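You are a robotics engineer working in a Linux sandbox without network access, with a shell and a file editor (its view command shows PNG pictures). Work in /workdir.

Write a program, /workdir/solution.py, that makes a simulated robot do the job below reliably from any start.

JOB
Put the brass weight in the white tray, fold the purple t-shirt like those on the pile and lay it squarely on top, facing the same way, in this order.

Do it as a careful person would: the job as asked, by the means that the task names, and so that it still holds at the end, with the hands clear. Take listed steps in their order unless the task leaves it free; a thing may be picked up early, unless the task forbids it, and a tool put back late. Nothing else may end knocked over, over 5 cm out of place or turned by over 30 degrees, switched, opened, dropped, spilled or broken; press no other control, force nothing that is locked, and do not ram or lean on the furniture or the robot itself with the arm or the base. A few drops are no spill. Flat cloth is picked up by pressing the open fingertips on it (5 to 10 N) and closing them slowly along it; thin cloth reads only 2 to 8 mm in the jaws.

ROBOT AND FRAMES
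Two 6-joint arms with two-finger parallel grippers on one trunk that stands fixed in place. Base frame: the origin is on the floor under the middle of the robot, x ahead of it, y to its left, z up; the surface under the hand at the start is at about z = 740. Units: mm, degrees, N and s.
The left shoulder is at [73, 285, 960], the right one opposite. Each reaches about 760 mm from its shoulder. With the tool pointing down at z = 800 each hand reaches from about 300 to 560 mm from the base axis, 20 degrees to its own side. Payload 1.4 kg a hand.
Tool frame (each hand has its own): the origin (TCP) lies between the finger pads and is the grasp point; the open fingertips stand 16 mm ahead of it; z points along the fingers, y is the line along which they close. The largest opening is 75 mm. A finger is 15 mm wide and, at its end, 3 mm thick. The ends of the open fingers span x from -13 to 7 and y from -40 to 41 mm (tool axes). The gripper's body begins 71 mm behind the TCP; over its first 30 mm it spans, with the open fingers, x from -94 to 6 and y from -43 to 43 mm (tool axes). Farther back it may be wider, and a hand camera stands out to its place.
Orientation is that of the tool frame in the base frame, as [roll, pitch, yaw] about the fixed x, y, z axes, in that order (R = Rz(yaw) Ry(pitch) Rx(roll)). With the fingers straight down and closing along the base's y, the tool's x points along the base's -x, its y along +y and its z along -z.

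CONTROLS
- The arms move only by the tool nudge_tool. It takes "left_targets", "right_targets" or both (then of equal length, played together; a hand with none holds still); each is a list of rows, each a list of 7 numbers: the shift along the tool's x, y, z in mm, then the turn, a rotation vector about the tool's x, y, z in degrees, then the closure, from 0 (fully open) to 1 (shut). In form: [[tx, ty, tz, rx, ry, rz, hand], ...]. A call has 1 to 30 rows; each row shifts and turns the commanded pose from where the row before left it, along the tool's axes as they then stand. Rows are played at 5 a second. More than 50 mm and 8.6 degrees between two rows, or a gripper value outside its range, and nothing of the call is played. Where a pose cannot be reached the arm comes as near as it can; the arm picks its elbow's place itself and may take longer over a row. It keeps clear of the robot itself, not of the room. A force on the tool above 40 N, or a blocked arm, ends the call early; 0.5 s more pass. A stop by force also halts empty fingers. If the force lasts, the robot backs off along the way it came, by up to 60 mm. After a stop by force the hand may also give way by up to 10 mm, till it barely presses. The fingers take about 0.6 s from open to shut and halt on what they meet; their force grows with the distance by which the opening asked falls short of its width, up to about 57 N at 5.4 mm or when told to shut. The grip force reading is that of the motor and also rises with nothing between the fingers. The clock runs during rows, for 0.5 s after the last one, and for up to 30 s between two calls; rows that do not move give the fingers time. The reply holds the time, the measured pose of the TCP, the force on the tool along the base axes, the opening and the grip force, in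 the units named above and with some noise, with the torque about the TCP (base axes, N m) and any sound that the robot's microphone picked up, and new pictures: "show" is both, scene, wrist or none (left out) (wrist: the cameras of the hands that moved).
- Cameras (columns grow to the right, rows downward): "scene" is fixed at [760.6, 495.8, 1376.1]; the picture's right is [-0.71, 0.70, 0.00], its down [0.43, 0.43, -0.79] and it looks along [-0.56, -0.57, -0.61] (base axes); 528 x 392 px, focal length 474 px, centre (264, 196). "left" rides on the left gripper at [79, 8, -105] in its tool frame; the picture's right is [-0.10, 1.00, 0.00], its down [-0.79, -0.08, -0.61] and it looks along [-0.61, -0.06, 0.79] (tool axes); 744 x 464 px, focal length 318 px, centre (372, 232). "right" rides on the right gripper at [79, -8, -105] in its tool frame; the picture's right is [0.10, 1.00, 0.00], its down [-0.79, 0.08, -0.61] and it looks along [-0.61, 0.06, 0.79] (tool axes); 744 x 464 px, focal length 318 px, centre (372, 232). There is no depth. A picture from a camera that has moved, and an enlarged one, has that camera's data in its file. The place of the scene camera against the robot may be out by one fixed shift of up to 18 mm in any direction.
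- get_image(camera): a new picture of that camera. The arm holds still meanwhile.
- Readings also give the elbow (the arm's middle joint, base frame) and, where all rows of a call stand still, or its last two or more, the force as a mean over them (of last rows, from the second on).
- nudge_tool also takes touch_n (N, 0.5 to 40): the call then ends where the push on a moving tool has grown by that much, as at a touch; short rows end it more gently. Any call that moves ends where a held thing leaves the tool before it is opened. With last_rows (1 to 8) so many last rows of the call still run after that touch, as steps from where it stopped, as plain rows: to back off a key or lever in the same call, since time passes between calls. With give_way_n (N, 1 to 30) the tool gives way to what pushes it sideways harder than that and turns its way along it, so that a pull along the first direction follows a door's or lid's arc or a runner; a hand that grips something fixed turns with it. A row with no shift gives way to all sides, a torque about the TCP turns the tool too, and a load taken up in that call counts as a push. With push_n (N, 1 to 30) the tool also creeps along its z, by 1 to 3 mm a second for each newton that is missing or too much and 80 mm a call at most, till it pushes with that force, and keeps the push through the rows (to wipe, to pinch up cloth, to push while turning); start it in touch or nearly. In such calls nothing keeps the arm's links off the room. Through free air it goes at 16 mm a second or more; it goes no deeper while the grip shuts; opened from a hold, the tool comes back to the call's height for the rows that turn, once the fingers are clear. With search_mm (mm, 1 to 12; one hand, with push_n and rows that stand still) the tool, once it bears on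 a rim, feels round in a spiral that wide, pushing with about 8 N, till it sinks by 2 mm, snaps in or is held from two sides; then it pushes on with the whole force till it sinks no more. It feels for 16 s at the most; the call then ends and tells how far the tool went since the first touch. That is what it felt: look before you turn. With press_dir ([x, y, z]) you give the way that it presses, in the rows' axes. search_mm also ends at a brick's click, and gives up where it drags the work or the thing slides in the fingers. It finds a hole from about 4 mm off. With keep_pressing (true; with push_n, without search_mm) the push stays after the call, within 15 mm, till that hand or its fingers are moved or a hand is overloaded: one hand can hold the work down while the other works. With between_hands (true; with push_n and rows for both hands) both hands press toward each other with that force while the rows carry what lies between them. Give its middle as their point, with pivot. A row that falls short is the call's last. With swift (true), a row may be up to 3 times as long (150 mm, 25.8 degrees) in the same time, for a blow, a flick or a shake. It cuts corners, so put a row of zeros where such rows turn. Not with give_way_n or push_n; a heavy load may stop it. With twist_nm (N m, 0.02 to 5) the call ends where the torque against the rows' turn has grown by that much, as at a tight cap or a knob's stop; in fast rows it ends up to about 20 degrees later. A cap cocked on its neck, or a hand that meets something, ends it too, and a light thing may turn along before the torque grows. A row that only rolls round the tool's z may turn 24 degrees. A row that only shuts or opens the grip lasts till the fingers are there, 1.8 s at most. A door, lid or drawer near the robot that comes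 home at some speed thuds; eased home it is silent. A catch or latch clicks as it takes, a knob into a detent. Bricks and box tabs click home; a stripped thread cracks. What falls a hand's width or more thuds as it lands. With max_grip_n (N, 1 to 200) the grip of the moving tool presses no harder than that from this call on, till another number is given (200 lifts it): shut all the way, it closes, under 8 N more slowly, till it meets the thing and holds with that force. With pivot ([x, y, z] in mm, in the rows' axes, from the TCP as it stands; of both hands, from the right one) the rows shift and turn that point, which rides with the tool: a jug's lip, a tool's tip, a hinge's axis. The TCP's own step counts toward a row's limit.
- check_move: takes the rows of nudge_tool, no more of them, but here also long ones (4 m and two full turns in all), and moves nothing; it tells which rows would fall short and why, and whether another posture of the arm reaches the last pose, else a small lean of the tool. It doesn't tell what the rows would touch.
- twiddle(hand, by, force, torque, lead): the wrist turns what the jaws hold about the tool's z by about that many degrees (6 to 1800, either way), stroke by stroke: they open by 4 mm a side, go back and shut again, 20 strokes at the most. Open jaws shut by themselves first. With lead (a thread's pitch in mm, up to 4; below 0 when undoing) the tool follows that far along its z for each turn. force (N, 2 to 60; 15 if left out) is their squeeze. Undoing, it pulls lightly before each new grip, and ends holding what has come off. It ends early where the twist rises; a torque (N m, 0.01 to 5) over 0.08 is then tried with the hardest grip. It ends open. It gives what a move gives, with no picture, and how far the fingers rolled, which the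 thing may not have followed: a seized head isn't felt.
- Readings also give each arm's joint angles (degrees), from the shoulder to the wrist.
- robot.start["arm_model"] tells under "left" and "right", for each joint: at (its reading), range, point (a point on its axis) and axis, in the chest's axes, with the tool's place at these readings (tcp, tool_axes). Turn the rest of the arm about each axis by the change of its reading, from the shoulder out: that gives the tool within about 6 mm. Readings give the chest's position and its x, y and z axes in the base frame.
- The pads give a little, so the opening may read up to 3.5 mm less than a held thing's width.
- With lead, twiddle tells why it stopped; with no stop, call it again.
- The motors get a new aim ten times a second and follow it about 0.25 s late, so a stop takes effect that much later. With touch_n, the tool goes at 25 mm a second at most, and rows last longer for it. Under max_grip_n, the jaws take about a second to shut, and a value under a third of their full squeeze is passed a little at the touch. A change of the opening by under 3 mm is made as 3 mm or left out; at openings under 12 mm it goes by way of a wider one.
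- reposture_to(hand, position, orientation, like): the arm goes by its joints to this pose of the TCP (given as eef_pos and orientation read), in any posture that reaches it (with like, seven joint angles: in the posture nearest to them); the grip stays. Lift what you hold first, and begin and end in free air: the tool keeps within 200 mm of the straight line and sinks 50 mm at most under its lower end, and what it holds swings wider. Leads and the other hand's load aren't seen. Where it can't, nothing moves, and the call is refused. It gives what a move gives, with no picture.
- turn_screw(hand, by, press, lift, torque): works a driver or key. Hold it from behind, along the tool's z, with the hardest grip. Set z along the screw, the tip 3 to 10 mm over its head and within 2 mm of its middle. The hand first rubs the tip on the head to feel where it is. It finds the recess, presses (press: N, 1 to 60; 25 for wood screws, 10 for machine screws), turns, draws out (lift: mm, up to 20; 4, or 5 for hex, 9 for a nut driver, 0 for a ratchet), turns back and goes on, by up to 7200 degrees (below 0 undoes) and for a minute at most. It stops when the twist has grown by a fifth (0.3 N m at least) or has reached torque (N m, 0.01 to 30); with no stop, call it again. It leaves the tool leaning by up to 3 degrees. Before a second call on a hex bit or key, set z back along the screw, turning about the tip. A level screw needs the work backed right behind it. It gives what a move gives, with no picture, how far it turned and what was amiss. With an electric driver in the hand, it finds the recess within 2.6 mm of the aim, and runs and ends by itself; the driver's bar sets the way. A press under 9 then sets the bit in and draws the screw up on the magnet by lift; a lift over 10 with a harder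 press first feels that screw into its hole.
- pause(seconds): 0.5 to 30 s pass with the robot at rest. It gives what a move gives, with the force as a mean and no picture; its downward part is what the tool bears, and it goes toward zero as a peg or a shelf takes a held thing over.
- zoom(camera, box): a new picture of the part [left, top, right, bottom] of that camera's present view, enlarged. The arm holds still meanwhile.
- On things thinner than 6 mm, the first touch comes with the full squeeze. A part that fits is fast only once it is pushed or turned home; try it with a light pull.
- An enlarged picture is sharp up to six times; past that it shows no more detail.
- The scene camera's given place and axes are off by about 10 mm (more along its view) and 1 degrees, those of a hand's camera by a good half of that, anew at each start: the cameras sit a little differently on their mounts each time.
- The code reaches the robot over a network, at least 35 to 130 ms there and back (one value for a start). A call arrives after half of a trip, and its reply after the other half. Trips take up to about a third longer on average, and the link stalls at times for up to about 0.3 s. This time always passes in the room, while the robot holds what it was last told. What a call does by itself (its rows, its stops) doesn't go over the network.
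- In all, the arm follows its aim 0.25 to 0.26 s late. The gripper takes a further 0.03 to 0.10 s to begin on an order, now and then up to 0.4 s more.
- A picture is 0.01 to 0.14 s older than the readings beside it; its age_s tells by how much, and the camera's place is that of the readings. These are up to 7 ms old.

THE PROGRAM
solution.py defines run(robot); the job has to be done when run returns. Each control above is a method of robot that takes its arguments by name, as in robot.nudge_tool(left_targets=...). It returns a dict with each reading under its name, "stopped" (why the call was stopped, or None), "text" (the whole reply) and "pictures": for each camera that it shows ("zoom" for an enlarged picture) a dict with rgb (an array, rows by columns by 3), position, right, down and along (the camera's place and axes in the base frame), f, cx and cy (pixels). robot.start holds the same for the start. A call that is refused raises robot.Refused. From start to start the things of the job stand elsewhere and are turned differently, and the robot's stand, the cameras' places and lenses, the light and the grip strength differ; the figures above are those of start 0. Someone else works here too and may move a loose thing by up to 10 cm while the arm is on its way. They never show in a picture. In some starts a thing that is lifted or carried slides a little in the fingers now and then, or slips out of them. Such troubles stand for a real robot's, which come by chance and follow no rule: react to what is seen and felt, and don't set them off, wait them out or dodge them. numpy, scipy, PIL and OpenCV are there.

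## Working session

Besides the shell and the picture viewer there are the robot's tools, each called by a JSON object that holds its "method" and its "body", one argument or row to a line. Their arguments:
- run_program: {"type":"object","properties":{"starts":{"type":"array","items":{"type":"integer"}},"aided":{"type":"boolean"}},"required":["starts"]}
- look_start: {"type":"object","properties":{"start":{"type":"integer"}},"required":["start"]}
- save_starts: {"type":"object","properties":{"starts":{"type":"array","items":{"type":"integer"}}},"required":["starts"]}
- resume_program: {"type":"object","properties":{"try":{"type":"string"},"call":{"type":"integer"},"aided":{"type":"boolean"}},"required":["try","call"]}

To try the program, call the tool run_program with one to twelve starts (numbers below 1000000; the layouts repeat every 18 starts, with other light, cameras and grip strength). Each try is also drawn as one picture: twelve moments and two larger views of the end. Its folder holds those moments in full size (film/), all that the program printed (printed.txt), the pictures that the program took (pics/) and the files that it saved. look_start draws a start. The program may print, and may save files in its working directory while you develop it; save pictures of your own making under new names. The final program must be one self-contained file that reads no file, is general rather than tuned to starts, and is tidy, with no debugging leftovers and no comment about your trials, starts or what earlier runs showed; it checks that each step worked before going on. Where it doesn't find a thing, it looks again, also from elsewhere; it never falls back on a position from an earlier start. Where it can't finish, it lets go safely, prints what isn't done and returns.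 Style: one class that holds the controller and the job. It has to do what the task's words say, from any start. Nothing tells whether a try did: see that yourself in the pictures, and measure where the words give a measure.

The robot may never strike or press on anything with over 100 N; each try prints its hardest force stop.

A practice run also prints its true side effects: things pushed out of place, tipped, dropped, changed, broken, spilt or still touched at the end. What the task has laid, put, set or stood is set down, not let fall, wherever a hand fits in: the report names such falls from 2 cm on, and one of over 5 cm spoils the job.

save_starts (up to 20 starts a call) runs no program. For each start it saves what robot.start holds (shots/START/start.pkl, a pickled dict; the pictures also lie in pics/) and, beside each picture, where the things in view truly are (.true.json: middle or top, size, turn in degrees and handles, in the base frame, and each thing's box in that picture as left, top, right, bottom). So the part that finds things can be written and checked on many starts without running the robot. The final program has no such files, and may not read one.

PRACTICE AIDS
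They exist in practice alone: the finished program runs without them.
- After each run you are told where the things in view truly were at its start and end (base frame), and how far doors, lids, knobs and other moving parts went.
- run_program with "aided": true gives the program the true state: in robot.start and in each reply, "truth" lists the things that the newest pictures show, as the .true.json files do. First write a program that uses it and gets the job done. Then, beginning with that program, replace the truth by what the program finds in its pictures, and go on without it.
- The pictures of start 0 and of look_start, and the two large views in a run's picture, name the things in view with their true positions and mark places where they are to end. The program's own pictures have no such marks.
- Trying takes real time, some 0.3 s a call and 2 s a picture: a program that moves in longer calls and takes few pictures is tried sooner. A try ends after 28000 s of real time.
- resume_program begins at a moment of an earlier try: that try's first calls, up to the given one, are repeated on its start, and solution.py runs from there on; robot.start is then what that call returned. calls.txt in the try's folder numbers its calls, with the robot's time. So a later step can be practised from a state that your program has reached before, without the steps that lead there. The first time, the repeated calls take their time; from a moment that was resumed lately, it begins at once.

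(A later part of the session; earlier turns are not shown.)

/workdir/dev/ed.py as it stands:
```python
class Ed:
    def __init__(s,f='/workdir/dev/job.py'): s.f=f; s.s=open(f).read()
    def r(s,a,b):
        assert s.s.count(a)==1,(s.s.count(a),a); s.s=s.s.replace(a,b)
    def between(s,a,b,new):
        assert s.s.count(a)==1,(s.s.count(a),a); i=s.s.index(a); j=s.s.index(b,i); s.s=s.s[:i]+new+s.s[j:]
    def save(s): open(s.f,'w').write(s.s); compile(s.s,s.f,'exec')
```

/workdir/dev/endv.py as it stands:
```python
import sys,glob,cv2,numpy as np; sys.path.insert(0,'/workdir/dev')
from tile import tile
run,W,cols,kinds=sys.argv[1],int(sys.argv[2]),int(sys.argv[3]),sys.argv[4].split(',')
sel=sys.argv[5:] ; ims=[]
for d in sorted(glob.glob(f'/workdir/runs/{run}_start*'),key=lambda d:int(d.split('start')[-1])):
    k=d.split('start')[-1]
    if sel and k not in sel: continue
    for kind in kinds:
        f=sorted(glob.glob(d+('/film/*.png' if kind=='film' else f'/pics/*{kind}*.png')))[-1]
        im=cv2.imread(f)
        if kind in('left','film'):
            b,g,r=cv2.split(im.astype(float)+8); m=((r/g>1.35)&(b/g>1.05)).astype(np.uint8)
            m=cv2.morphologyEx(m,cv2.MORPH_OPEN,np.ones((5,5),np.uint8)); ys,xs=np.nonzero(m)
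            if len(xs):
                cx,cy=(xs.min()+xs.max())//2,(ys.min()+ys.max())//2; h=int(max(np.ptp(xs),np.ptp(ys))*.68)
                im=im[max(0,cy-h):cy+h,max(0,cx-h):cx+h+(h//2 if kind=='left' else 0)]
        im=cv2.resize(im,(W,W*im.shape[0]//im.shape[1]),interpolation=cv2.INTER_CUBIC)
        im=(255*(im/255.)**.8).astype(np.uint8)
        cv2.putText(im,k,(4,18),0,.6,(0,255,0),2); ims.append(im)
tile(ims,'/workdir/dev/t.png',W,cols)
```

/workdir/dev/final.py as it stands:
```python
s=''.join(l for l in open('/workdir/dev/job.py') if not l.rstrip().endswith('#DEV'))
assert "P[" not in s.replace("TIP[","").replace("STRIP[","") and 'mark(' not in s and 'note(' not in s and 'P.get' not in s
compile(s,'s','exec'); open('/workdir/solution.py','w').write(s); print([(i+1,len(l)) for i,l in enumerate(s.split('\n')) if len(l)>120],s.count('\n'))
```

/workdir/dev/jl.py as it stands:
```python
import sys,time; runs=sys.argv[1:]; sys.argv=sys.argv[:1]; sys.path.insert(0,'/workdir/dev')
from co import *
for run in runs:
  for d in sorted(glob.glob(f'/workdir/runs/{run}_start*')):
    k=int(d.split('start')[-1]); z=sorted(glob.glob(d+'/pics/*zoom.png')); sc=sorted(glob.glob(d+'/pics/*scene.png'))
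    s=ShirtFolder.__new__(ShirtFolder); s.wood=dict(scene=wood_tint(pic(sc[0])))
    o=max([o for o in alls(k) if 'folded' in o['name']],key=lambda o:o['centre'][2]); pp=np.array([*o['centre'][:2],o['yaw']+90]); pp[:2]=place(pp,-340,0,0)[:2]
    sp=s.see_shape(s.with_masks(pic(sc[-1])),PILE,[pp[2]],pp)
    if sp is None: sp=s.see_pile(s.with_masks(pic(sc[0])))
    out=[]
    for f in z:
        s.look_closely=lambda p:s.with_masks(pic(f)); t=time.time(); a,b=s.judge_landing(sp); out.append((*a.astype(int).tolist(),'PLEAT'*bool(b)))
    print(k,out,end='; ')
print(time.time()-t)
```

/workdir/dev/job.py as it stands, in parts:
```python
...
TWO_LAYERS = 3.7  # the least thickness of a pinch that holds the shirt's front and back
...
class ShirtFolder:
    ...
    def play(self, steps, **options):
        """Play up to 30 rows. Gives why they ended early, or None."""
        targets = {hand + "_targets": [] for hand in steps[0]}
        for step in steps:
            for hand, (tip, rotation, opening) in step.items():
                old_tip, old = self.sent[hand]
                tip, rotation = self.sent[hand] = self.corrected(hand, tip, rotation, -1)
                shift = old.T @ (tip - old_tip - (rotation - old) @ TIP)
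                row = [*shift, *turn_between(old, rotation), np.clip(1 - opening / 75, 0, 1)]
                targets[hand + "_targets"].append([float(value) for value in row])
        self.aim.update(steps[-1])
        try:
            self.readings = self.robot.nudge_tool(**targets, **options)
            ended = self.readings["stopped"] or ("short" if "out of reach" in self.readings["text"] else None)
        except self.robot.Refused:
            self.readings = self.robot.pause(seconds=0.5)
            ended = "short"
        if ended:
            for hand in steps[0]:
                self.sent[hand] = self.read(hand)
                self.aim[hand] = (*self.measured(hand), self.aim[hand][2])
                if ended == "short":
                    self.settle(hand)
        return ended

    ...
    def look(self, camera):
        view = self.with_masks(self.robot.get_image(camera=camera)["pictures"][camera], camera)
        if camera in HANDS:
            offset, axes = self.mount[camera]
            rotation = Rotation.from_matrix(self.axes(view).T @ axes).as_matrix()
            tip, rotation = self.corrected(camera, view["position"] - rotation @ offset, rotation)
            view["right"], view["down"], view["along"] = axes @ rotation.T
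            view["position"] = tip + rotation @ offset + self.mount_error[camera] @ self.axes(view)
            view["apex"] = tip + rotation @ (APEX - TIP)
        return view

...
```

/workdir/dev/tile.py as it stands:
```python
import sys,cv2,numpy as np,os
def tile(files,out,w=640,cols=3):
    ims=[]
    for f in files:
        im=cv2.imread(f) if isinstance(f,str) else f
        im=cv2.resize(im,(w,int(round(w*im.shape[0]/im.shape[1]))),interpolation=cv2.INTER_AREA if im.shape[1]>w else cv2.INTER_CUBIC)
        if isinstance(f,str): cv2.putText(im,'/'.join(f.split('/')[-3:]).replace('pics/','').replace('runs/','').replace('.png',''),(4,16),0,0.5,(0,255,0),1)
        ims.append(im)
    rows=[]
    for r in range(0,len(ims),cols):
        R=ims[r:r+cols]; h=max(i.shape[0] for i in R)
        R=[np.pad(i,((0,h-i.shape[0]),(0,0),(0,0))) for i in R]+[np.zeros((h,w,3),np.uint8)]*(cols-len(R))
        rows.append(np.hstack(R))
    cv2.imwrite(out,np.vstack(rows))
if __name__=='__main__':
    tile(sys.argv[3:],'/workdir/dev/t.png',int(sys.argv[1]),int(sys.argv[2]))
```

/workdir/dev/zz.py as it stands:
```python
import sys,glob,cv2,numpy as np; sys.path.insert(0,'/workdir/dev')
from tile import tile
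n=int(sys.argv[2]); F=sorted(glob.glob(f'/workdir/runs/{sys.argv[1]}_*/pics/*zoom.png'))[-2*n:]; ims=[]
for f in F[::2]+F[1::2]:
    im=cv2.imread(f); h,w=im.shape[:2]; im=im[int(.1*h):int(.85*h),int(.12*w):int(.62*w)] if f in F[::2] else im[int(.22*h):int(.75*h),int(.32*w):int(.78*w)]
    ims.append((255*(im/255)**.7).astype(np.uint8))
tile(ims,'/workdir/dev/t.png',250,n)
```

{"method": "resume_program", "body": {
  "try": "033_start3065",
  "call": 47
}}

```text
start 3065: the program ran to its end; ended at 48 s after 7 calls; force stops 0; side effects: demo tee is still touched; picture: runs/047_start3065/film.png
truly, at the start (base frame, mm): brass weight middle [386.0, -4.0, 757.0], turned 71.0 degrees; white tray top [494.0, 399.0, 752.0], turned 86.0 degrees; purple t-shirt middle [579.0, -205.0, 742.0], its own corners (two of the hem, then the upper outer ends) [[348.0, -38.0, 742.0], [348.0, -371.0, 742.0], [694.0, -457.0, 743.0], [694.0, 47.0, 743.0]], the middle of its top edge [782.0, -205.0, 742.0], 100% lying open; folded purple t-shirt middle [476.0, 228.0, 779.0], turned -93.0 degrees; folded purple t-shirt middle [486.0, 227.0, 758.0], turned -96.0 degrees; shirt pile board middle [477.0, 282.0, 744.0], turned -94.0 degrees; white tray middle [494.0, 399.0, 759.0], turned -94.0 degrees
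truly, at the end (base frame, mm): brass weight middle [503.0, 403.0, 769.0], turned 127.0 degrees; white tray top [494.0, 399.0, 752.0], turned 86.0 degrees; purple t-shirt middle [561.0, -199.0, 754.0], its own corners (two of the hem, then the upper outer ends) [[327.0, -95.0, 792.0], [334.0, -325.0, 742.0], [680.0, -450.0, 743.0], [655.0, 51.0, 742.0]], the middle of its top edge [758.0, -195.0, 742.0], 93% lying open; folded purple t-shirt middle [476.0, 228.0, 779.0], turned -93.0 degrees; folded purple t-shirt middle [486.0, 228.0, 758.0], turned -96.0 degrees; shirt pile board middle [477.0, 282.0, 744.0], turned -94.0 degrees
4.584375
4.575
4.59375
```

```bash
cd /workdir; python dev/final.py; python dev/tile.py 480 3 $(ls runs/046_start3083/pics/*left.png | tail -3) $(ls runs/047_start3065/pics/*left.png | tail -3)
```

```text
[] 1111
```

View /workdir/dev/t.png

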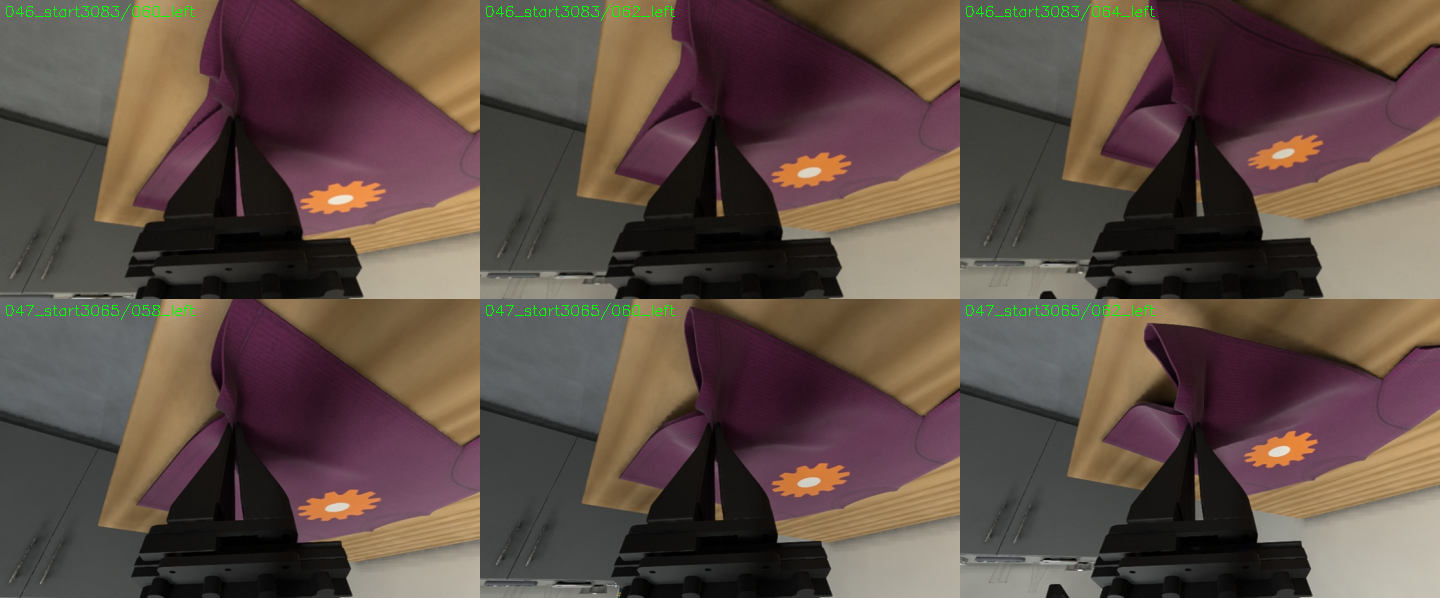

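```bash
cd /workdir; python - <<'E'
import sys; sys.path.insert(0,'dev')
from ed import Ed
e=Ed()
e.r('TWO_LAYERS = 3.7  # the least thickness of a pinch that holds the shirt\'s front and back\n','PINCH_THICKNESS = (3.95, 3.7, 1.8, 1.8)  # the least for each attempt; a thin pinch may have missed the shirt\'s back\n')
e.r('        for attempt in range(4):\n            unsure = points','        for attempt, least in enumerate(PINCH_THICKNESS):\n            unsure = points')
e.r('            least = TWO_LAYERS if attempt < 2 else TWO_LAYERS / 2\n','')
e.save()
E
python dev/final.py; q=runs/037_start3070; python dev/tile.py 560 3 $q/pics/093_zoom.png $q/pics/098_left.png $q/pics/085_right.png; sed -n 50,64p $q/calls.txt | sed 's/nudge_tool/N/;s/get_image/I/' | tr '\n' ';'
```

```text
[] 1110
50 49.8 s N;51 49.9 s I;52 51.3 s N;53 51.3 s I;54 54.4 s N;55 54.4 s I;56 57.0 s N;57 58.2 s N;58 60.8 s N;59 63.4 s N;60 66.4 s N;61 67.4 s N;62 68.3 s N;63 71.3 s N;64 72.3 s N;
```

View /workdir/dev/t.png

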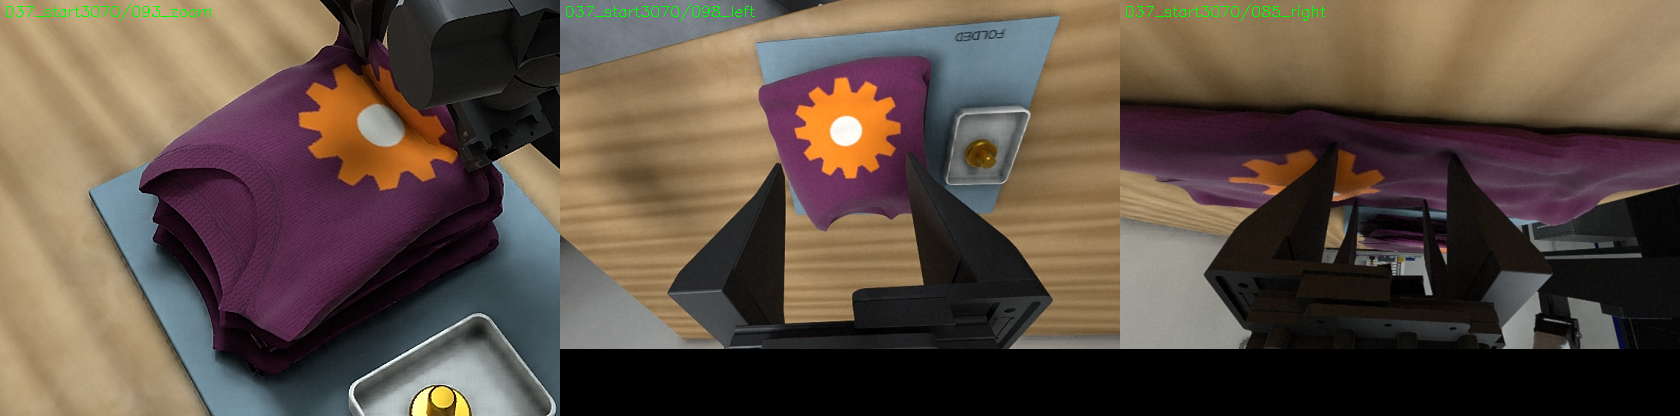

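{"method": "run_program", "body": {
  "starts": [3083,3084,3085,3086,3087,3088,3089,3090,3091,3092,3093,3094]
}}

```text
start 3083: the program ran to its end; ended at 121 s after 93 calls; force stops 0; side effects: none; picture: runs/048_start3083/film.png
truly, at the start (base frame, mm): brass weight middle [386.0, -4.0, 757.0], turned 71.0 degrees; white tray top [494.0, 400.0, 752.0], turned 86.0 degrees; purple t-shirt middle [579.0, -205.0, 742.0], its own corners (two of the hem, then the upper outer ends) [[348.0, -38.0, 742.0], [348.0, -371.0, 742.0], [694.0, -457.0, 743.0], [694.0, 48.0, 743.0]], the middle of its top edge [782.0, -205.0, 742.0], 100% lying open; folded purple t-shirt middle [476.0, 228.0, 779.0], turned -93.0 degrees; folded purple t-shirt middle [486.0, 228.0, 758.0], turned -96.0 degrees; shirt pile board middle [477.0, 283.0, 744.0], turned -94.0 degrees; white tray middle [494.0, 400.0, 759.0], turned -94.0 degrees
truly, at the end (base frame, mm): brass weight middle [500.0, 403.0, 769.0], turned 128.0 degrees; white tray top [494.0, 400.0, 752.0], turned 86.0 degrees; purple t-shirt middle [462.0, 234.0, 804.0], its own corners (two of the hem, then the upper outer ends) [[564.0, 295.0, 791.0], [547.0, 214.0, 808.0], [494.0, 233.0, 796.0], [495.0, 162.0, 811.0]], the middle of its top edge [573.0, 224.0, 791.0], 27% lying open; white tray middle [494.0, 400.0, 759.0], turned -94.0 degrees; shirt pile board middle [477.0, 283.0, 744.0], turned -94.0 degrees; folded purple t-shirt middle [476.0, 228.0, 779.0], turned -93.0 degrees; folded purple t-shirt middle [486.0, 228.0, 758.0], turned -96.0 degrees
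The job is done.

start 3084: the program ran to its end; ended at 135 s after 104 calls; force stops 0; side effects: none; picture: runs/048_start3084/film.png
truly, at the start (base frame, mm): brass weight middle [300.0, -155.0, 757.0], turned 108.0 degrees; white tray top [461.0, 235.0, 752.0], turned 93.0 degrees; purple t-shirt middle [479.0, -355.0, 742.0], its own corners (two of the hem, then the upper outer ends) [[248.0, -188.0, 742.0], [248.0, -521.0, 742.0], [594.0, -607.0, 743.0], [594.0, -103.0, 743.0]], the middle of its top edge [682.0, -355.0, 742.0], 100% lying open; folded purple t-shirt middle [464.0, 62.0, 779.0], turned -86.0 degrees; folded purple t-shirt middle [477.0, 69.0, 758.0], turned -89.0 degrees; shirt pile board middle [459.0, 117.0, 744.0], turned -87.0 degrees; white tray middle [461.0, 235.0, 759.0], turned -87.0 degrees
truly, at the end (base frame, mm): brass weight middle [464.0, 234.0, 769.0], turned 164.0 degrees; white tray top [461.0, 235.0, 752.0], turned 93.0 degrees; purple t-shirt middle [438.0, 65.0, 806.0], its own corners (two of the hem, then the upper outer ends) [[507.0, 83.0, 798.0], [509.0, 57.0, 801.0], [486.0, 87.0, 810.0], [492.0, 9.0, 816.0]], the middle of its top edge [547.0, 74.0, 791.0], 26% lying open; white tray middle [461.0, 235.0, 759.0], turned -87.0 degrees; shirt pile board middle [459.0, 117.0, 744.0], turned -87.0 degrees; folded purple t-shirt middle [465.0, 62.0, 779.0], turned -86.0 degrees; folded purple t-shirt middle [477.0, 69.0, 758.0], turned -88.0 degrees
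The job is done.

start 3085: the program ran to its end; ended at 131 s after 92 calls; force stops 0; side effects: none; picture: runs/048_start3085/film.png
truly, at the start (base frame, mm): brass weight middle [277.0, -24.0, 757.0], turned 107.0 degrees; white tray top [347.0, 320.0, 752.0], turned 90.0 degrees; purple t-shirt middle [429.0, -255.0, 742.0], its own corners (two of the hem, then the upper outer ends) [[198.0, -88.0, 742.0], [198.0, -421.0, 742.0], [544.0, -507.0, 743.0], [544.0, -3.0, 743.0]], the middle of its top edge [632.0, -255.0, 742.0], 100% lying open; folded purple t-shirt middle [344.0, 147.0, 779.0], turned -88.0 degrees; folded purple t-shirt middle [354.0, 152.0, 758.0], turned -91.0 degrees; shirt pile board middle [340.0, 202.0, 744.0], turned -90.0 degrees; white tray middle [347.0, 320.0, 759.0], turned -90.0 degrees
truly, at the end (base frame, mm): brass weight middle [352.0, 322.0, 769.0], turned 168.0 degrees; white tray top [347.0, 320.0, 752.0], turned 90.0 degrees; purple t-shirt middle [328.0, 146.0, 802.0], its own corners (two of the hem, then the upper outer ends) [[400.0, 157.0, 799.0], [417.0, 89.0, 799.0], [378.0, 151.0, 799.0], [405.0, 106.0, 800.0]], the middle of its top edge [446.0, 154.0, 791.0], 30% lying open; white tray middle [347.0, 320.0, 759.0], turned -90.0 degrees; shirt pile board middle [340.0, 202.0, 744.0], turned -90.0 degrees; folded purple t-shirt middle [344.0, 147.0, 779.0], turned -88.0 degrees; folded purple t-shirt middle [354.0, 152.0, 758.0], turned -91.0 degrees
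The job is done.

start 3086: the program ran to its end; ended at 119 s after 82 calls; force stops 0; side effects: none; picture: runs/048_start3086/film.png
truly, at the start (base frame, mm): brass weight middle [363.0, -15.0, 757.0], turned 79.0 degrees; white tray top [461.0, 329.0, 752.0], turned 83.0 degrees; purple t-shirt middle [479.0, -255.0, 742.0], its own corners (two of the hem, then the upper outer ends) [[248.0, -88.0, 742.0], [248.0, -421.0, 742.0], [594.0, -507.0, 743.0], [594.0, -3.0, 743.0]], the middle of its top edge [682.0, -255.0, 742.0], 100% lying open; folded purple t-shirt middle [435.0, 159.0, 779.0], turned -96.0 degrees; folded purple t-shirt middle [445.0, 156.0, 758.0], turned -98.0 degrees; shirt pile board middle [439.0, 213.0, 744.0], turned -97.0 degrees; white tray middle [461.0, 329.0, 759.0], turned -97.0 degrees
truly, at the end (base frame, mm): brass weight middle [471.0, 330.0, 769.0], turned 129.0 degrees; white tray top [461.0, 329.0, 752.0], turned 83.0 degrees; purple t-shirt middle [408.0, 160.0, 804.0], its own corners (two of the hem, then the upper outer ends) [[482.0, 150.0, 801.0], [476.0, 124.0, 798.0], [468.0, 146.0, 804.0], [460.0, 101.0, 816.0]], the middle of its top edge [518.0, 162.0, 791.0], 27% lying open; white tray middle [461.0, 329.0, 759.0], turned -97.0 degrees; shirt pile board middle [439.0, 213.0, 744.0], turned -97.0 degrees; folded purple t-shirt middle [435.0, 159.0, 779.0], turned -96.0 degrees; folded purple t-shirt middle [445.0, 156.0, 758.0], turned -98.0 degrees
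The job is done.

start 3087: the program ran to its end; ended at 132 s after 91 calls; force stops 0; side effects: none; picture: runs/048_start3087/film.png
truly, at the start (base frame, mm): brass weight middle [387.0, -109.0, 757.0], turned 84.0 degrees; white tray top [380.0, 245.0, 752.0], turned 89.0 degrees; purple t-shirt middle [479.0, -305.0, 742.0], its own corners (two of the hem, then the upper outer ends) [[248.0, -138.0, 742.0], [248.0, -471.0, 742.0], [594.0, -557.0, 743.0], [594.0, -53.0, 743.0]], the middle of its top edge [682.0, -305.0, 742.0], 100% lying open; folded purple t-shirt middle [373.0, 72.0, 779.0], turned -89.0 degrees; folded purple t-shirt middle [383.0, 76.0, 758.0], turned -92.0 degrees; shirt pile board middle [370.0, 127.0, 744.0], turned -91.0 degrees; white tray middle [380.0, 245.0, 759.0], turned -91.0 degrees
truly, at the end (base frame, mm): brass weight middle [384.0, 248.0, 769.0], turned 125.0 degrees; white tray top [380.0, 245.0, 752.0], turned 89.0 degrees; purple t-shirt middle [355.0, 79.0, 803.0], its own corners (two of the hem, then the upper outer ends) [[447.0, 85.0, 801.0], [438.0, 27.0, 797.0], [412.0, 46.0, 804.0], [408.0, 22.0, 815.0]], the middle of its top edge [471.0, 83.0, 791.0], 29% lying open; white tray middle [380.0, 245.0, 759.0], turned -91.0 degrees; shirt pile board middle [370.0, 127.0, 744.0], turned -91.0 degrees; folded purple t-shirt middle [373.0, 73.0, 779.0], turned -90.0 degrees; folded purple t-shirt middle [383.0, 76.0, 758.0], turned -92.0 degrees
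The job is done.

start 3088: the program ran to its end; ended at 116 s after 82 calls; force stops 0; side effects: none; picture: runs/048_start3088/film.png
truly, at the start (base frame, mm): brass weight middle [356.0, -101.0, 757.0], turned 79.0 degrees; white tray top [451.0, 268.0, 752.0], turned 83.0 degrees; purple t-shirt middle [529.0, -305.0, 742.0], its own corners (two of the hem, then the upper outer ends) [[298.0, -138.0, 742.0], [298.0, -471.0, 742.0], [644.0, -557.0, 743.0], [644.0, -53.0, 743.0]], the middle of its top edge [732.0, -305.0, 742.0], 100% lying open; folded purple t-shirt middle [424.0, 98.0, 779.0], turned -96.0 degrees; folded purple t-shirt middle [434.0, 95.0, 758.0], turned -99.0 degrees; shirt pile board middle [428.0, 152.0, 744.0], turned -97.0 degrees; white tray middle [451.0, 268.0, 759.0], turned -97.0 degrees
truly, at the end (base frame, mm): brass weight middle [466.0, 267.0, 769.0], turned 126.0 degrees; white tray top [451.0, 268.0, 752.0], turned 83.0 degrees; purple t-shirt middle [405.0, 103.0, 803.0], its own corners (two of the hem, then the upper outer ends) [[487.0, 128.0, 796.0], [496.0, 58.0, 802.0], [438.0, 89.0, 798.0], [460.0, 59.0, 806.0]], the middle of its top edge [518.0, 82.0, 791.0], 29% lying open; white tray middle [451.0, 268.0, 759.0], turned -97.0 degrees; shirt pile board middle [428.0, 152.0, 744.0], turned -97.0 degrees; folded purple t-shirt middle [424.0, 98.0, 779.0], turned -96.0 degrees; folded purple t-shirt middle [434.0, 95.0, 758.0], turned -99.0 degrees
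The job is done.

start 3089: the program ran to its end; ended at 117 s after 84 calls; force stops 0; side effects: none; picture: runs/048_start3089/film.png
truly, at the start (base frame, mm): brass weight middle [460.0, -69.0, 757.0], turned 61.0 degrees; white tray top [530.0, 293.0, 752.0], turned 88.0 degrees; purple t-shirt middle [579.0, -305.0, 742.0], its own corners (two of the hem, then the upper outer ends) [[348.0, -138.0, 742.0], [348.0, -471.0, 742.0], [694.0, -557.0, 743.0], [694.0, -53.0, 743.0]], the middle of its top edge [782.0, -305.0, 742.0], 100% lying open; folded purple t-shirt middle [517.0, 121.0, 779.0], turned -91.0 degrees; folded purple t-shirt middle [527.0, 123.0, 758.0], turned -94.0 degrees; shirt pile board middle [517.0, 176.0, 744.0], turned -92.0 degrees; white tray middle [530.0, 293.0, 759.0], turned -92.0 degrees
truly, at the end (base frame, mm): brass weight middle [548.0, 291.0, 769.0], turned 101.0 degrees; white tray top [530.0, 293.0, 752.0], turned 88.0 degrees; purple t-shirt middle [499.0, 121.0, 801.0], its own corners (two of the hem, then the upper outer ends) [[587.0, 152.0, 799.0], [589.0, 85.0, 800.0], [556.0, 125.0, 799.0], [548.0, 75.0, 805.0]], the middle of its top edge [613.0, 125.0, 791.0], 30% lying open; white tray middle [530.0, 293.0, 759.0], turned -92.0 degrees; shirt pile board middle [517.0, 176.0, 744.0], turned -92.0 degrees; folded purple t-shirt middle [517.0, 121.0, 779.0], turned -91.0 degrees; folded purple t-shirt middle [527.0, 123.0, 758.0], turned -94.0 degrees
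The job is done.

start 3090: the program ran to its end; ended at 119 s after 85 calls; force stops 0; side effects: none; picture: runs/048_start3090/film.png
truly, at the start (base frame, mm): brass weight middle [353.0, -55.0, 757.0], turned 84.0 degrees; white tray top [479.0, 350.0, 752.0], turned 102.0 degrees; purple t-shirt middle [529.0, -255.0, 742.0], its own corners (two of the hem, then the upper outer ends) [[298.0, -88.0, 742.0], [298.0, -421.0, 742.0], [644.0, -507.0, 743.0], [644.0, -2.0, 743.0]], the middle of its top edge [732.0, -255.0, 742.0], 100% lying open; folded purple t-shirt middle [509.0, 180.0, 779.0], turned -77.0 degrees; folded purple t-shirt middle [519.0, 192.0, 758.0], turned -80.0 degrees; shirt pile board middle [495.0, 233.0, 744.0], turned -78.0 degrees; white tray middle [479.0, 350.0, 759.0], turned -78.0 degrees
truly, at the end (base frame, mm): brass weight middle [488.0, 350.0, 769.0], turned 143.0 degrees; white tray top [479.0, 350.0, 752.0], turned 102.0 degrees; purple t-shirt middle [491.0, 176.0, 805.0], its own corners (two of the hem, then the upper outer ends) [[554.0, 220.0, 806.0], [573.0, 163.0, 798.0], [548.0, 185.0, 801.0], [567.0, 158.0, 814.0]], the middle of its top edge [599.0, 201.0, 791.0], 28% lying open; white tray middle [479.0, 350.0, 759.0], turned -78.0 degrees; shirt pile board middle [495.0, 233.0, 744.0], turned -78.0 degrees; folded purple t-shirt middle [507.0, 180.0, 779.0], turned -77.0 degrees; folded purple t-shirt middle [518.0, 192.0, 758.0], turned -80.0 degrees
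The job is done.

start 3091: the program ran to its end; ended at 143 s after 91 calls; force stops 0; side effects: none; picture: runs/048_start3091/film.png
truly, at the start (base frame, mm): brass weight middle [324.0, -23.0, 757.0], turned 72.0 degrees; white tray top [469.0, 348.0, 752.0], turned 84.0 degrees; purple t-shirt middle [529.0, -255.0, 742.0], its own corners (two of the hem, then the upper outer ends) [[298.0, -88.0, 742.0], [298.0, -421.0, 742.0], [644.0, -507.0, 743.0], [644.0, -3.0, 743.0]], the middle of its top edge [732.0, -255.0, 742.0], 100% lying open; folded purple t-shirt middle [445.0, 177.0, 779.0], turned -95.0 degrees; folded purple t-shirt middle [455.0, 175.0, 758.0], turned -98.0 degrees; shirt pile board middle [448.0, 231.0, 744.0], turned -96.0 degrees; white tray middle [469.0, 348.0, 759.0], turned -96.0 degrees
truly, at the end (base frame, mm): brass weight middle [477.0, 351.0, 769.0], turned 131.0 degrees; white tray top [469.0, 348.0, 752.0], turned 84.0 degrees; purple t-shirt middle [422.0, 180.0, 806.0], its own corners (two of the hem, then the upper outer ends) [[494.0, 199.0, 799.0], [510.0, 150.0, 798.0], [475.0, 173.0, 802.0], [473.0, 116.0, 810.0]], the middle of its top edge [532.0, 165.0, 791.0], 26% lying open; white tray middle [469.0, 348.0, 759.0], turned -96.0 degrees; shirt pile board middle [448.0, 231.0, 744.0], turned -96.0 degrees; folded purple t-shirt middle [445.0, 177.0, 779.0], turned -95.0 degrees; folded purple t-shirt middle [455.0, 175.0, 758.0], turned -98.0 degrees
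The job is done.

start 3092: the program ran to its end; ended at 117 s after 92 calls; force stops 0; side effects: none; picture: runs/048_start3092/film.png
truly, at the start (base frame, mm): brass weight middle [244.0, -25.0, 757.0], turned 96.0 degrees; white tray top [434.0, 233.0, 752.0], turned 98.0 degrees; purple t-shirt middle [479.0, -355.0, 742.0], its own corners (two of the hem, then the upper outer ends) [[248.0, -188.0, 742.0], [248.0, -521.0, 742.0], [594.0, -607.0, 743.0], [594.0, -103.0, 743.0]], the middle of its top edge [682.0, -355.0, 742.0], 100% lying open; folded purple t-shirt middle [453.0, 62.0, 779.0], turned -81.0 degrees; folded purple t-shirt middle [464.0, 73.0, 758.0], turned -83.0 degrees; shirt pile board middle [442.0, 115.0, 744.0], turned -82.0 degrees; white tray middle [434.0, 233.0, 759.0], turned -82.0 degrees
truly, at the end (base frame, mm): brass weight middle [441.0, 234.0, 769.0], turned 149.0 degrees; white tray top [434.0, 233.0, 752.0], turned 98.0 degrees; purple t-shirt middle [431.0, 60.0, 805.0], its own corners (two of the hem, then the upper outer ends) [[510.0, 97.0, 797.0], [494.0, 67.0, 806.0], [477.0, 82.0, 802.0], [498.0, 11.0, 817.0]], the middle of its top edge [539.0, 79.0, 791.0], 26% lying open; white tray middle [434.0, 233.0, 759.0], turned -82.0 degrees; shirt pile board middle [442.0, 115.0, 744.0], turned -82.0 degrees; folded purple t-shirt middle [453.0, 62.0, 779.0], turned -81.0 degrees; folded purple t-shirt middle [464.0, 73.0, 758.0], turned -83.0 degrees
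The job is done.

start 3093: the program ran to its end; ended at 142 s after 108 calls; force stops 0; side effects: none; picture: runs/048_start3093/film.png
truly, at the start (base frame, mm): brass weight middle [334.0, -147.0, 757.0], turned 86.0 degrees; white tray top [420.0, 207.0, 752.0], turned 95.0 degrees; purple t-shirt middle [529.0, -355.0, 742.0], its own corners (two of the hem, then the upper outer ends) [[298.0, -188.0, 742.0], [298.0, -521.0, 742.0], [644.0, -607.0, 743.0], [644.0, -103.0, 743.0]], the middle of its top edge [732.0, -355.0, 742.0], 100% lying open; folded purple t-shirt middle [429.0, 34.0, 779.0], turned -84.0 degrees; folded purple t-shirt middle [441.0, 43.0, 758.0], turned -87.0 degrees; shirt pile board middle [422.0, 88.0, 744.0], turned -85.0 degrees; white tray middle [420.0, 207.0, 759.0], turned -85.0 degrees
truly, at the end (base frame, mm): brass weight middle [419.0, 203.0, 769.0], turned 132.0 degrees; white tray top [420.0, 207.0, 752.0], turned 95.0 degrees; purple t-shirt middle [409.0, 28.0, 805.0], its own corners (two of the hem, then the upper outer ends) [[485.0, 42.0, 800.0], [477.0, 17.0, 806.0], [473.0, 43.0, 792.0], [472.0, -25.0, 814.0]], the middle of its top edge [519.0, 46.0, 791.0], 27% lying open; white tray middle [420.0, 207.0, 759.0], turned -85.0 degrees; shirt pile board middle [422.0, 88.0, 744.0], turned -85.0 degrees; folded purple t-shirt middle [429.0, 34.0, 779.0], turned -84.0 degrees; folded purple t-shirt middle [441.0, 43.0, 758.0], turned -87.0 degrees
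The job is done.

start 3094: the program ran to its end; ended at 133 s after 93 calls; force stops 0; side effects: none; picture: runs/048_start3094/film.png
truly, at the start (base frame, mm): brass weight middle [306.0, -137.0, 757.0], turned 93.0 degrees; white tray top [413.0, 226.0, 752.0], turned 80.0 degrees; purple t-shirt middle [479.0, -355.0, 742.0], its own corners (two of the hem, then the upper outer ends) [[248.0, -188.0, 742.0], [248.0, -521.0, 742.0], [594.0, -607.0, 743.0], [594.0, -103.0, 743.0]], the middle of its top edge [682.0, -355.0, 742.0], 100% lying open; folded purple t-shirt middle [377.0, 57.0, 779.0], turned -99.0 degrees; folded purple t-shirt middle [387.0, 53.0, 758.0], turned -101.0 degrees; shirt pile board middle [384.0, 111.0, 744.0], turned -100.0 degrees; white tray middle [413.0, 226.0, 759.0], turned -100.0 degrees
truly, at the end (base frame, mm): brass weight middle [423.0, 225.0, 769.0], turned 139.0 degrees; white tray top [413.0, 226.0, 752.0], turned 80.0 degrees; purple t-shirt middle [350.0, 50.0, 804.0], its own corners (two of the hem, then the upper outer ends) [[464.0, 100.0, 801.0], [434.0, -14.0, 794.0], [406.0, 31.0, 801.0], [381.0, -10.0, 811.0]], the middle of its top edge [459.0, 35.0, 791.0], 27% lying open; white tray middle [413.0, 226.0, 759.0], turned -100.0 degrees; shirt pile board middle [384.0, 111.0, 744.0], turned -100.0 degrees; folded purple t-shirt middle [377.0, 57.0, 779.0], turned -99.0 degrees; folded purple t-shirt middle [387.0, 53.0, 758.0], turned -101.0 degrees
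The job is done.
```

```bash
cd /workdir; cp dev/job.py dev/job_v48.py; python dev/meas.py 048 340 4 | cut -d' ' -f1-20; python dev/jl.py 048
```

```text
3083 L5 fit 0.7 left [89, 93, 100] right [-87, -82, -80, -77, -78] near [-108, -111, -102] far 118
3084 L6 fit 0.8 left [98, 96, 96] right [-85, -79, -80, -84, -89] near [-118, -122, -116] far 99
3085 L7 fit 0.5 left [98, 96, 86] right [-92, -94, -78, -89, -94] near [-113, -119, -118] far 115
3086 L8 fit 0.3 left [84, 87, 91] right [-89, -87, -87, -91, -90] near [-126, -129, -127] far 101
3087 L9 fit 0.4 left [108, 98, 99] right [-76, -78, -81, -85, -88] near [-114, -123, -127] far 114
3088 L10 fit 0.3 left [96, 96, 95] right [-102, -94, -85, -92, -87] near [-118, -120, -113] far 114
3089 L11 fit 0.7 left [96, 95, 96] right [-91, -101, -106, -107, -98] near [-113, -117, -113] far 116
3090 L12 fit 0.3 left [87, 90, 91] right [-88, -95, -95, -96, -98] near [-118, -124, -119] far 111
3091 L13 fit 0.4 left [85, 86, 88] right [-90, -86, -81, -80, -81] near [-118, -122, -111] far 111
3092 L14 fit 0.8 left [86, 89, 91] right [-82, -82, -79, -81, -85] near [-115, -122, -120] far 103
3093 L15 fit 0.4 left [90, 89, 89] right [-82, -84, -90, -96, -104] near [-114, -125, -126] far 120
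3094 L16 fit 0.5 left [86, 87, 89] right [-97, -101, -102, -106, -106] near [-118, -125, -126] far 109
3083 [(-2, 11, '')]; 3084 [(-4, 9, '')]; 3085 [(10, 21, ''), (8, 7, '')]; 3086 [(-16, 15, '')]; 3087 [(12, 27, ''), (10, 9, '')]; 3088 [(0, -15, '')]; 3089 [(0, 0, '')]; 3090 [(6, -1, '')]; 3091 [(-16, -1, '')]; 3092 [(-12, 13, '')]; 3093 [(-4, 25, ''), (-4, 11, '')]; 3094 [(-12, -5, '')]; 0.41873693466186523
```

View /workdir/dev/t.png

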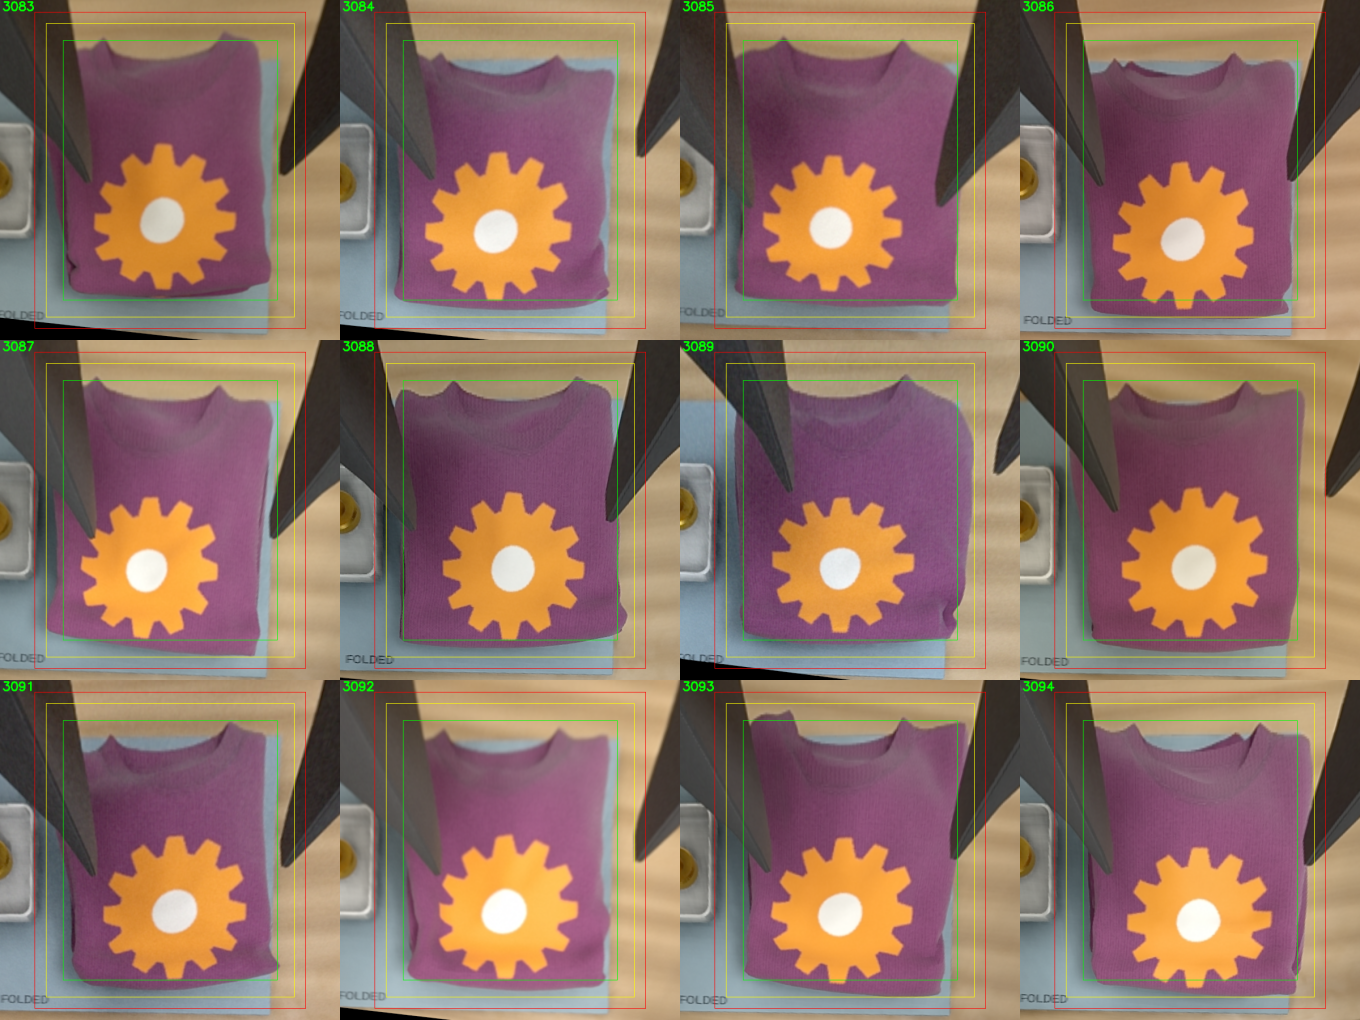

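```bash
cd /workdir; python dev/endv.py 048 380 4 film; cat dev/slip.py | head -20; for d in runs/048_start*; do echo -n "${d##*start}: "; ls $d/pics/*.png | awk -F/ '{n=substr($NF,1,3)+0; if(n>=23&&n<=52) printf "%s ", substr($NF,2,4)}'; echo; done
```

```text
import sys,glob,re; sys.path.insert(0,'/workdir/dev')
from zz import *
np.set_printoptions(precision=2,suppress=True,linewidth=200)
rows=[]
for run in sys.argv[1].split(','):
  for d in sorted(glob.glob(f'/workdir/runs/{run}_start*')):
    s,_=ld(d,'strip'); fc=glob.glob(d+'/s/*_scene_closed.pkl')
    if not s or not fc: continue
    pc=pickle.load(open(sorted(fc)[0],'rb')); c=thing(pc['truth'],'purple t-shirt')[0]
    pp=pickle.load(open([f for f in sorted(glob.glob(d+'/s/*_right_pinch.pkl')) if f<sorted(fc)[0]][-1],'rb')); txt=open(d+'/log.txt').read()
    Qs=quad(s['corners']); dd=Qs[2]+Qs[3]-Qs[0]-Qs[1]; R=rz(np.degrees(np.arctan2(dd[1],dd[0]))); g=lambda p:((A(p)-s['neck'])@R)[...,:2]; D=(g(quad(c['corners']))-g(Qs))[:,0]
    h=re.findall(r'NOTE half (\w) (\S+) (\S+)',txt)
    for i,hand in enumerate(H):
        (t0,r0),(t1,r1)=pp['true'][hand],pc['true'][hand]; y=R.T@r0[:,1]; y*=np.sign(y[0]); dx=((t1-t0)@R); op=pp['state'][hand+'_gripper_width']; half=(op-7)/2
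        fr=.84*D[2+i]+.16*D[3-i]; re_=.82*D[i]+.18*D[1-i]; ins=[b for x,a,b in h if x=='LR'[i]][-1]
        y1=R.T@r1[:,1]; y1*=np.sign(y1[0]); ya=R.T@pp['aim'][hand][1][:,1]; ya*=np.sign(ya[0])
        rows.append((d[14:],hand[0],fr+half-dx[0],half+dx[0]-re_,-np.degrees(y[2]),-np.degrees(y1[2]),-np.degrees(ya[2]),np.degrees(y[1])*(1-2*i),pp['state'][hand+'_contact_force'][2],float(ins) if ins!='None' else 30,len(h)/2,dx[0],t0[2]))
names='frontslip rearslip frontdown frontdown1 aimdown frontout F inset n dx z'.split()
for hd in 'lr':
    M=A([r[2:] for r in rows if r[1]==hd]); print(hd,names); print(' mean',M.mean(0)); print(' std ',M.std(0)); print(' corrF',np.corrcoef(M.T)[0]); print(' corrR',np.corrcoef(M.T)[1])
3083: 24_l 25_s 26_l 28_l 30_l 35_l 41_l 43_l 44_r 47_l 49_l 51_l 
3084: 24_l 25_s 26_l 28_l 30_l 35_l 36_s 38_l 44_l 46_l 47_r 50_l 
3085: 24_l 25_s 26_l 28_l 33_l 39_l 41_l 42_r 45_l 47_l 49_l 
3086: 24_l 25_s 26_l 28_l 33_l 39_l 41_l 42_r 45_l 47_l 49_l 
3087: 24_l 25_s 26_l 28_l 30_l 35_l 41_l 44_l 45_r 47_l 50_l 52_l 
3088: 24_l 25_s 26_l 28_l 33_l 39_l 42_l 43_r 45_l 48_l 50_l 
3089: 24_l 25_s 26_l 28_l 30_l 35_l 41_l 43_l 44_r 47_l 49_l 51_l 
3090: 24_l 25_s 26_l 28_l 33_l 39_l 41_l 42_r 45_l 47_l 49_l 
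3091: 24_l 25_s 27_l 28_l 29_s 31_l 36_l 42_l 44_l 45_r 48_l 50_l 
3092: 24_l 25_s 26_l 27_s 29_l 31_l 36_l 42_l 44_l 45_r 48_l 50_l 52_l 
3093: 24_l 25_s 26_l 28_l 34_l 35_l 36_s 37_l 39_l 41_l 46_l 52_l 
3094: 24_l 25_s 26_l 28_l 33_l 39_l 41_l 42_r 45_l 47_l 49_l 
```

View /workdir/dev/t.png

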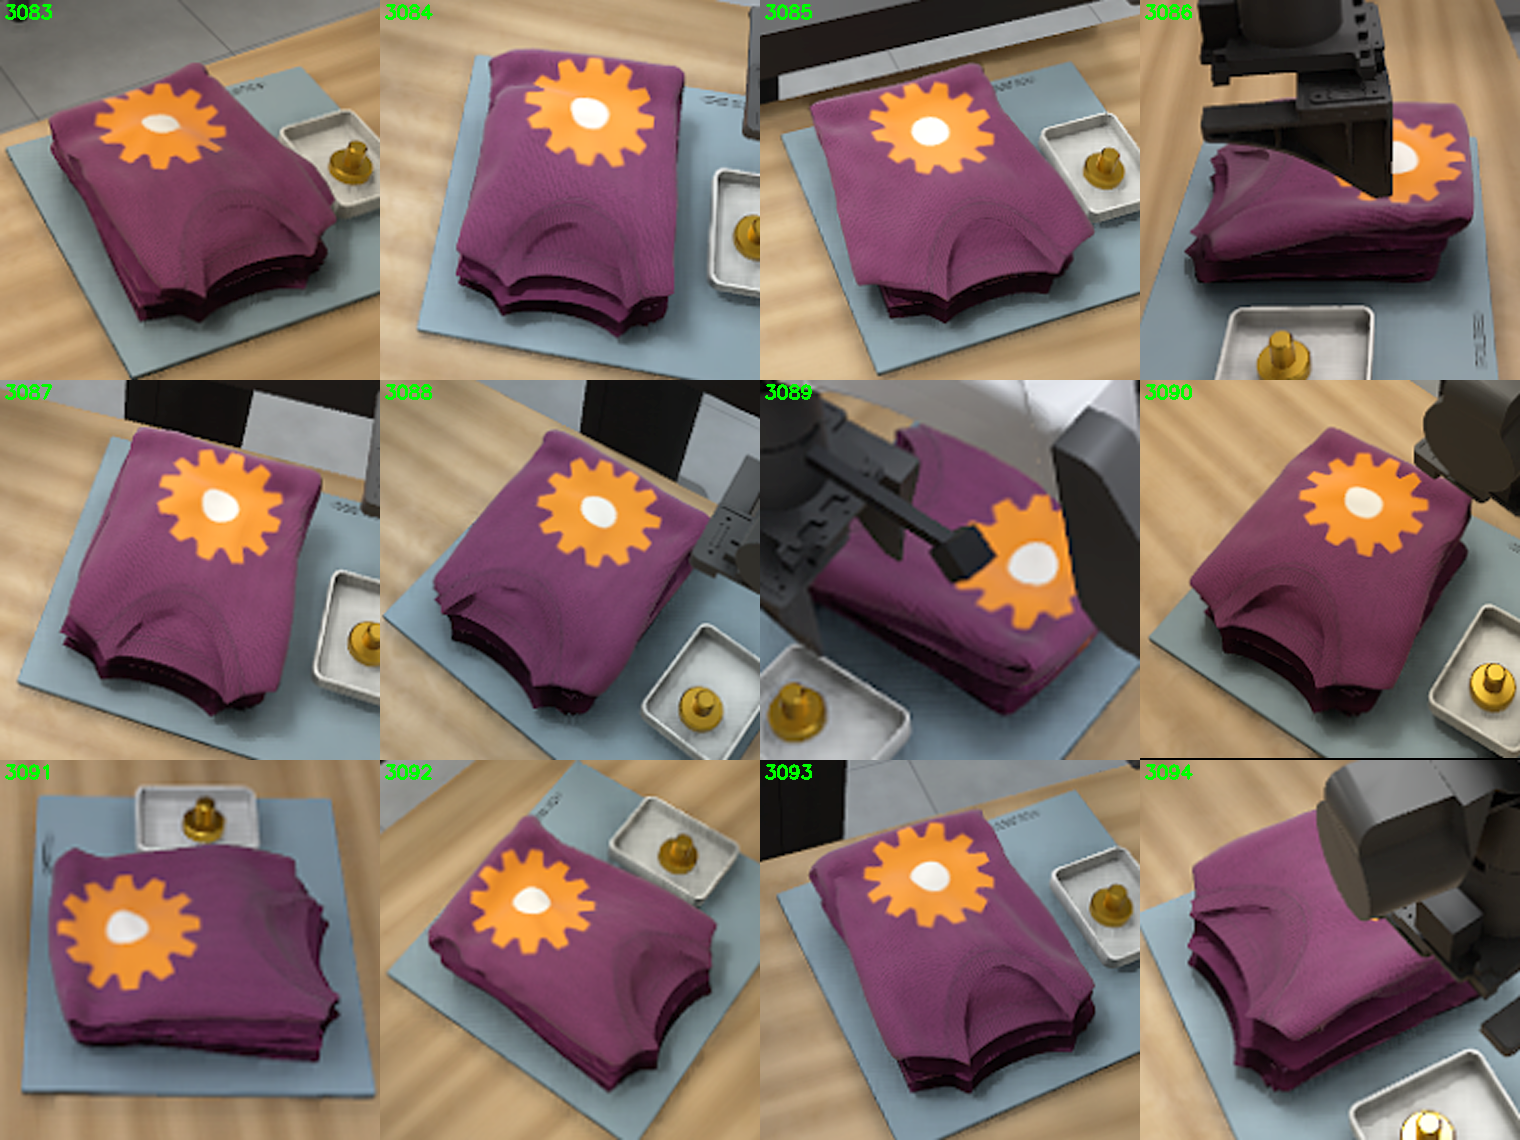

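```bash
cd /workdir; q=runs/048_start3093; python dev/tile.py 420 3 $q/pics/026_left.png $q/pics/028_left.png $q/pics/034_left.png $q/pics/036_scene.png $q/pics/039_left.png $q/pics/046_left.png; sed -n 24,44p $q/calls.txt | sed 's/nudge_tool/N/;s/get_image/I/' | tr '\n' ';'; cmp solution.py $q/solution.py && echo same
```

```text
24 17.0 s I;25 18.8 s N;26 18.8 s I;27 20.3 s N;28 21.7 s N;29 24.5 s N;30 25.9 s N;31 26.0 s I;32 26.2 s I;33 26.4 s I;34 26.5 s I;35 28.4 s N;36 28.5 s I;37 29.6 s N;38 29.7 s I;39 31.2 s N;40 32.6 s N;41 35.1 s N;42 35.2 s I;43 36.3 s N;44 37.9 s N;same
```

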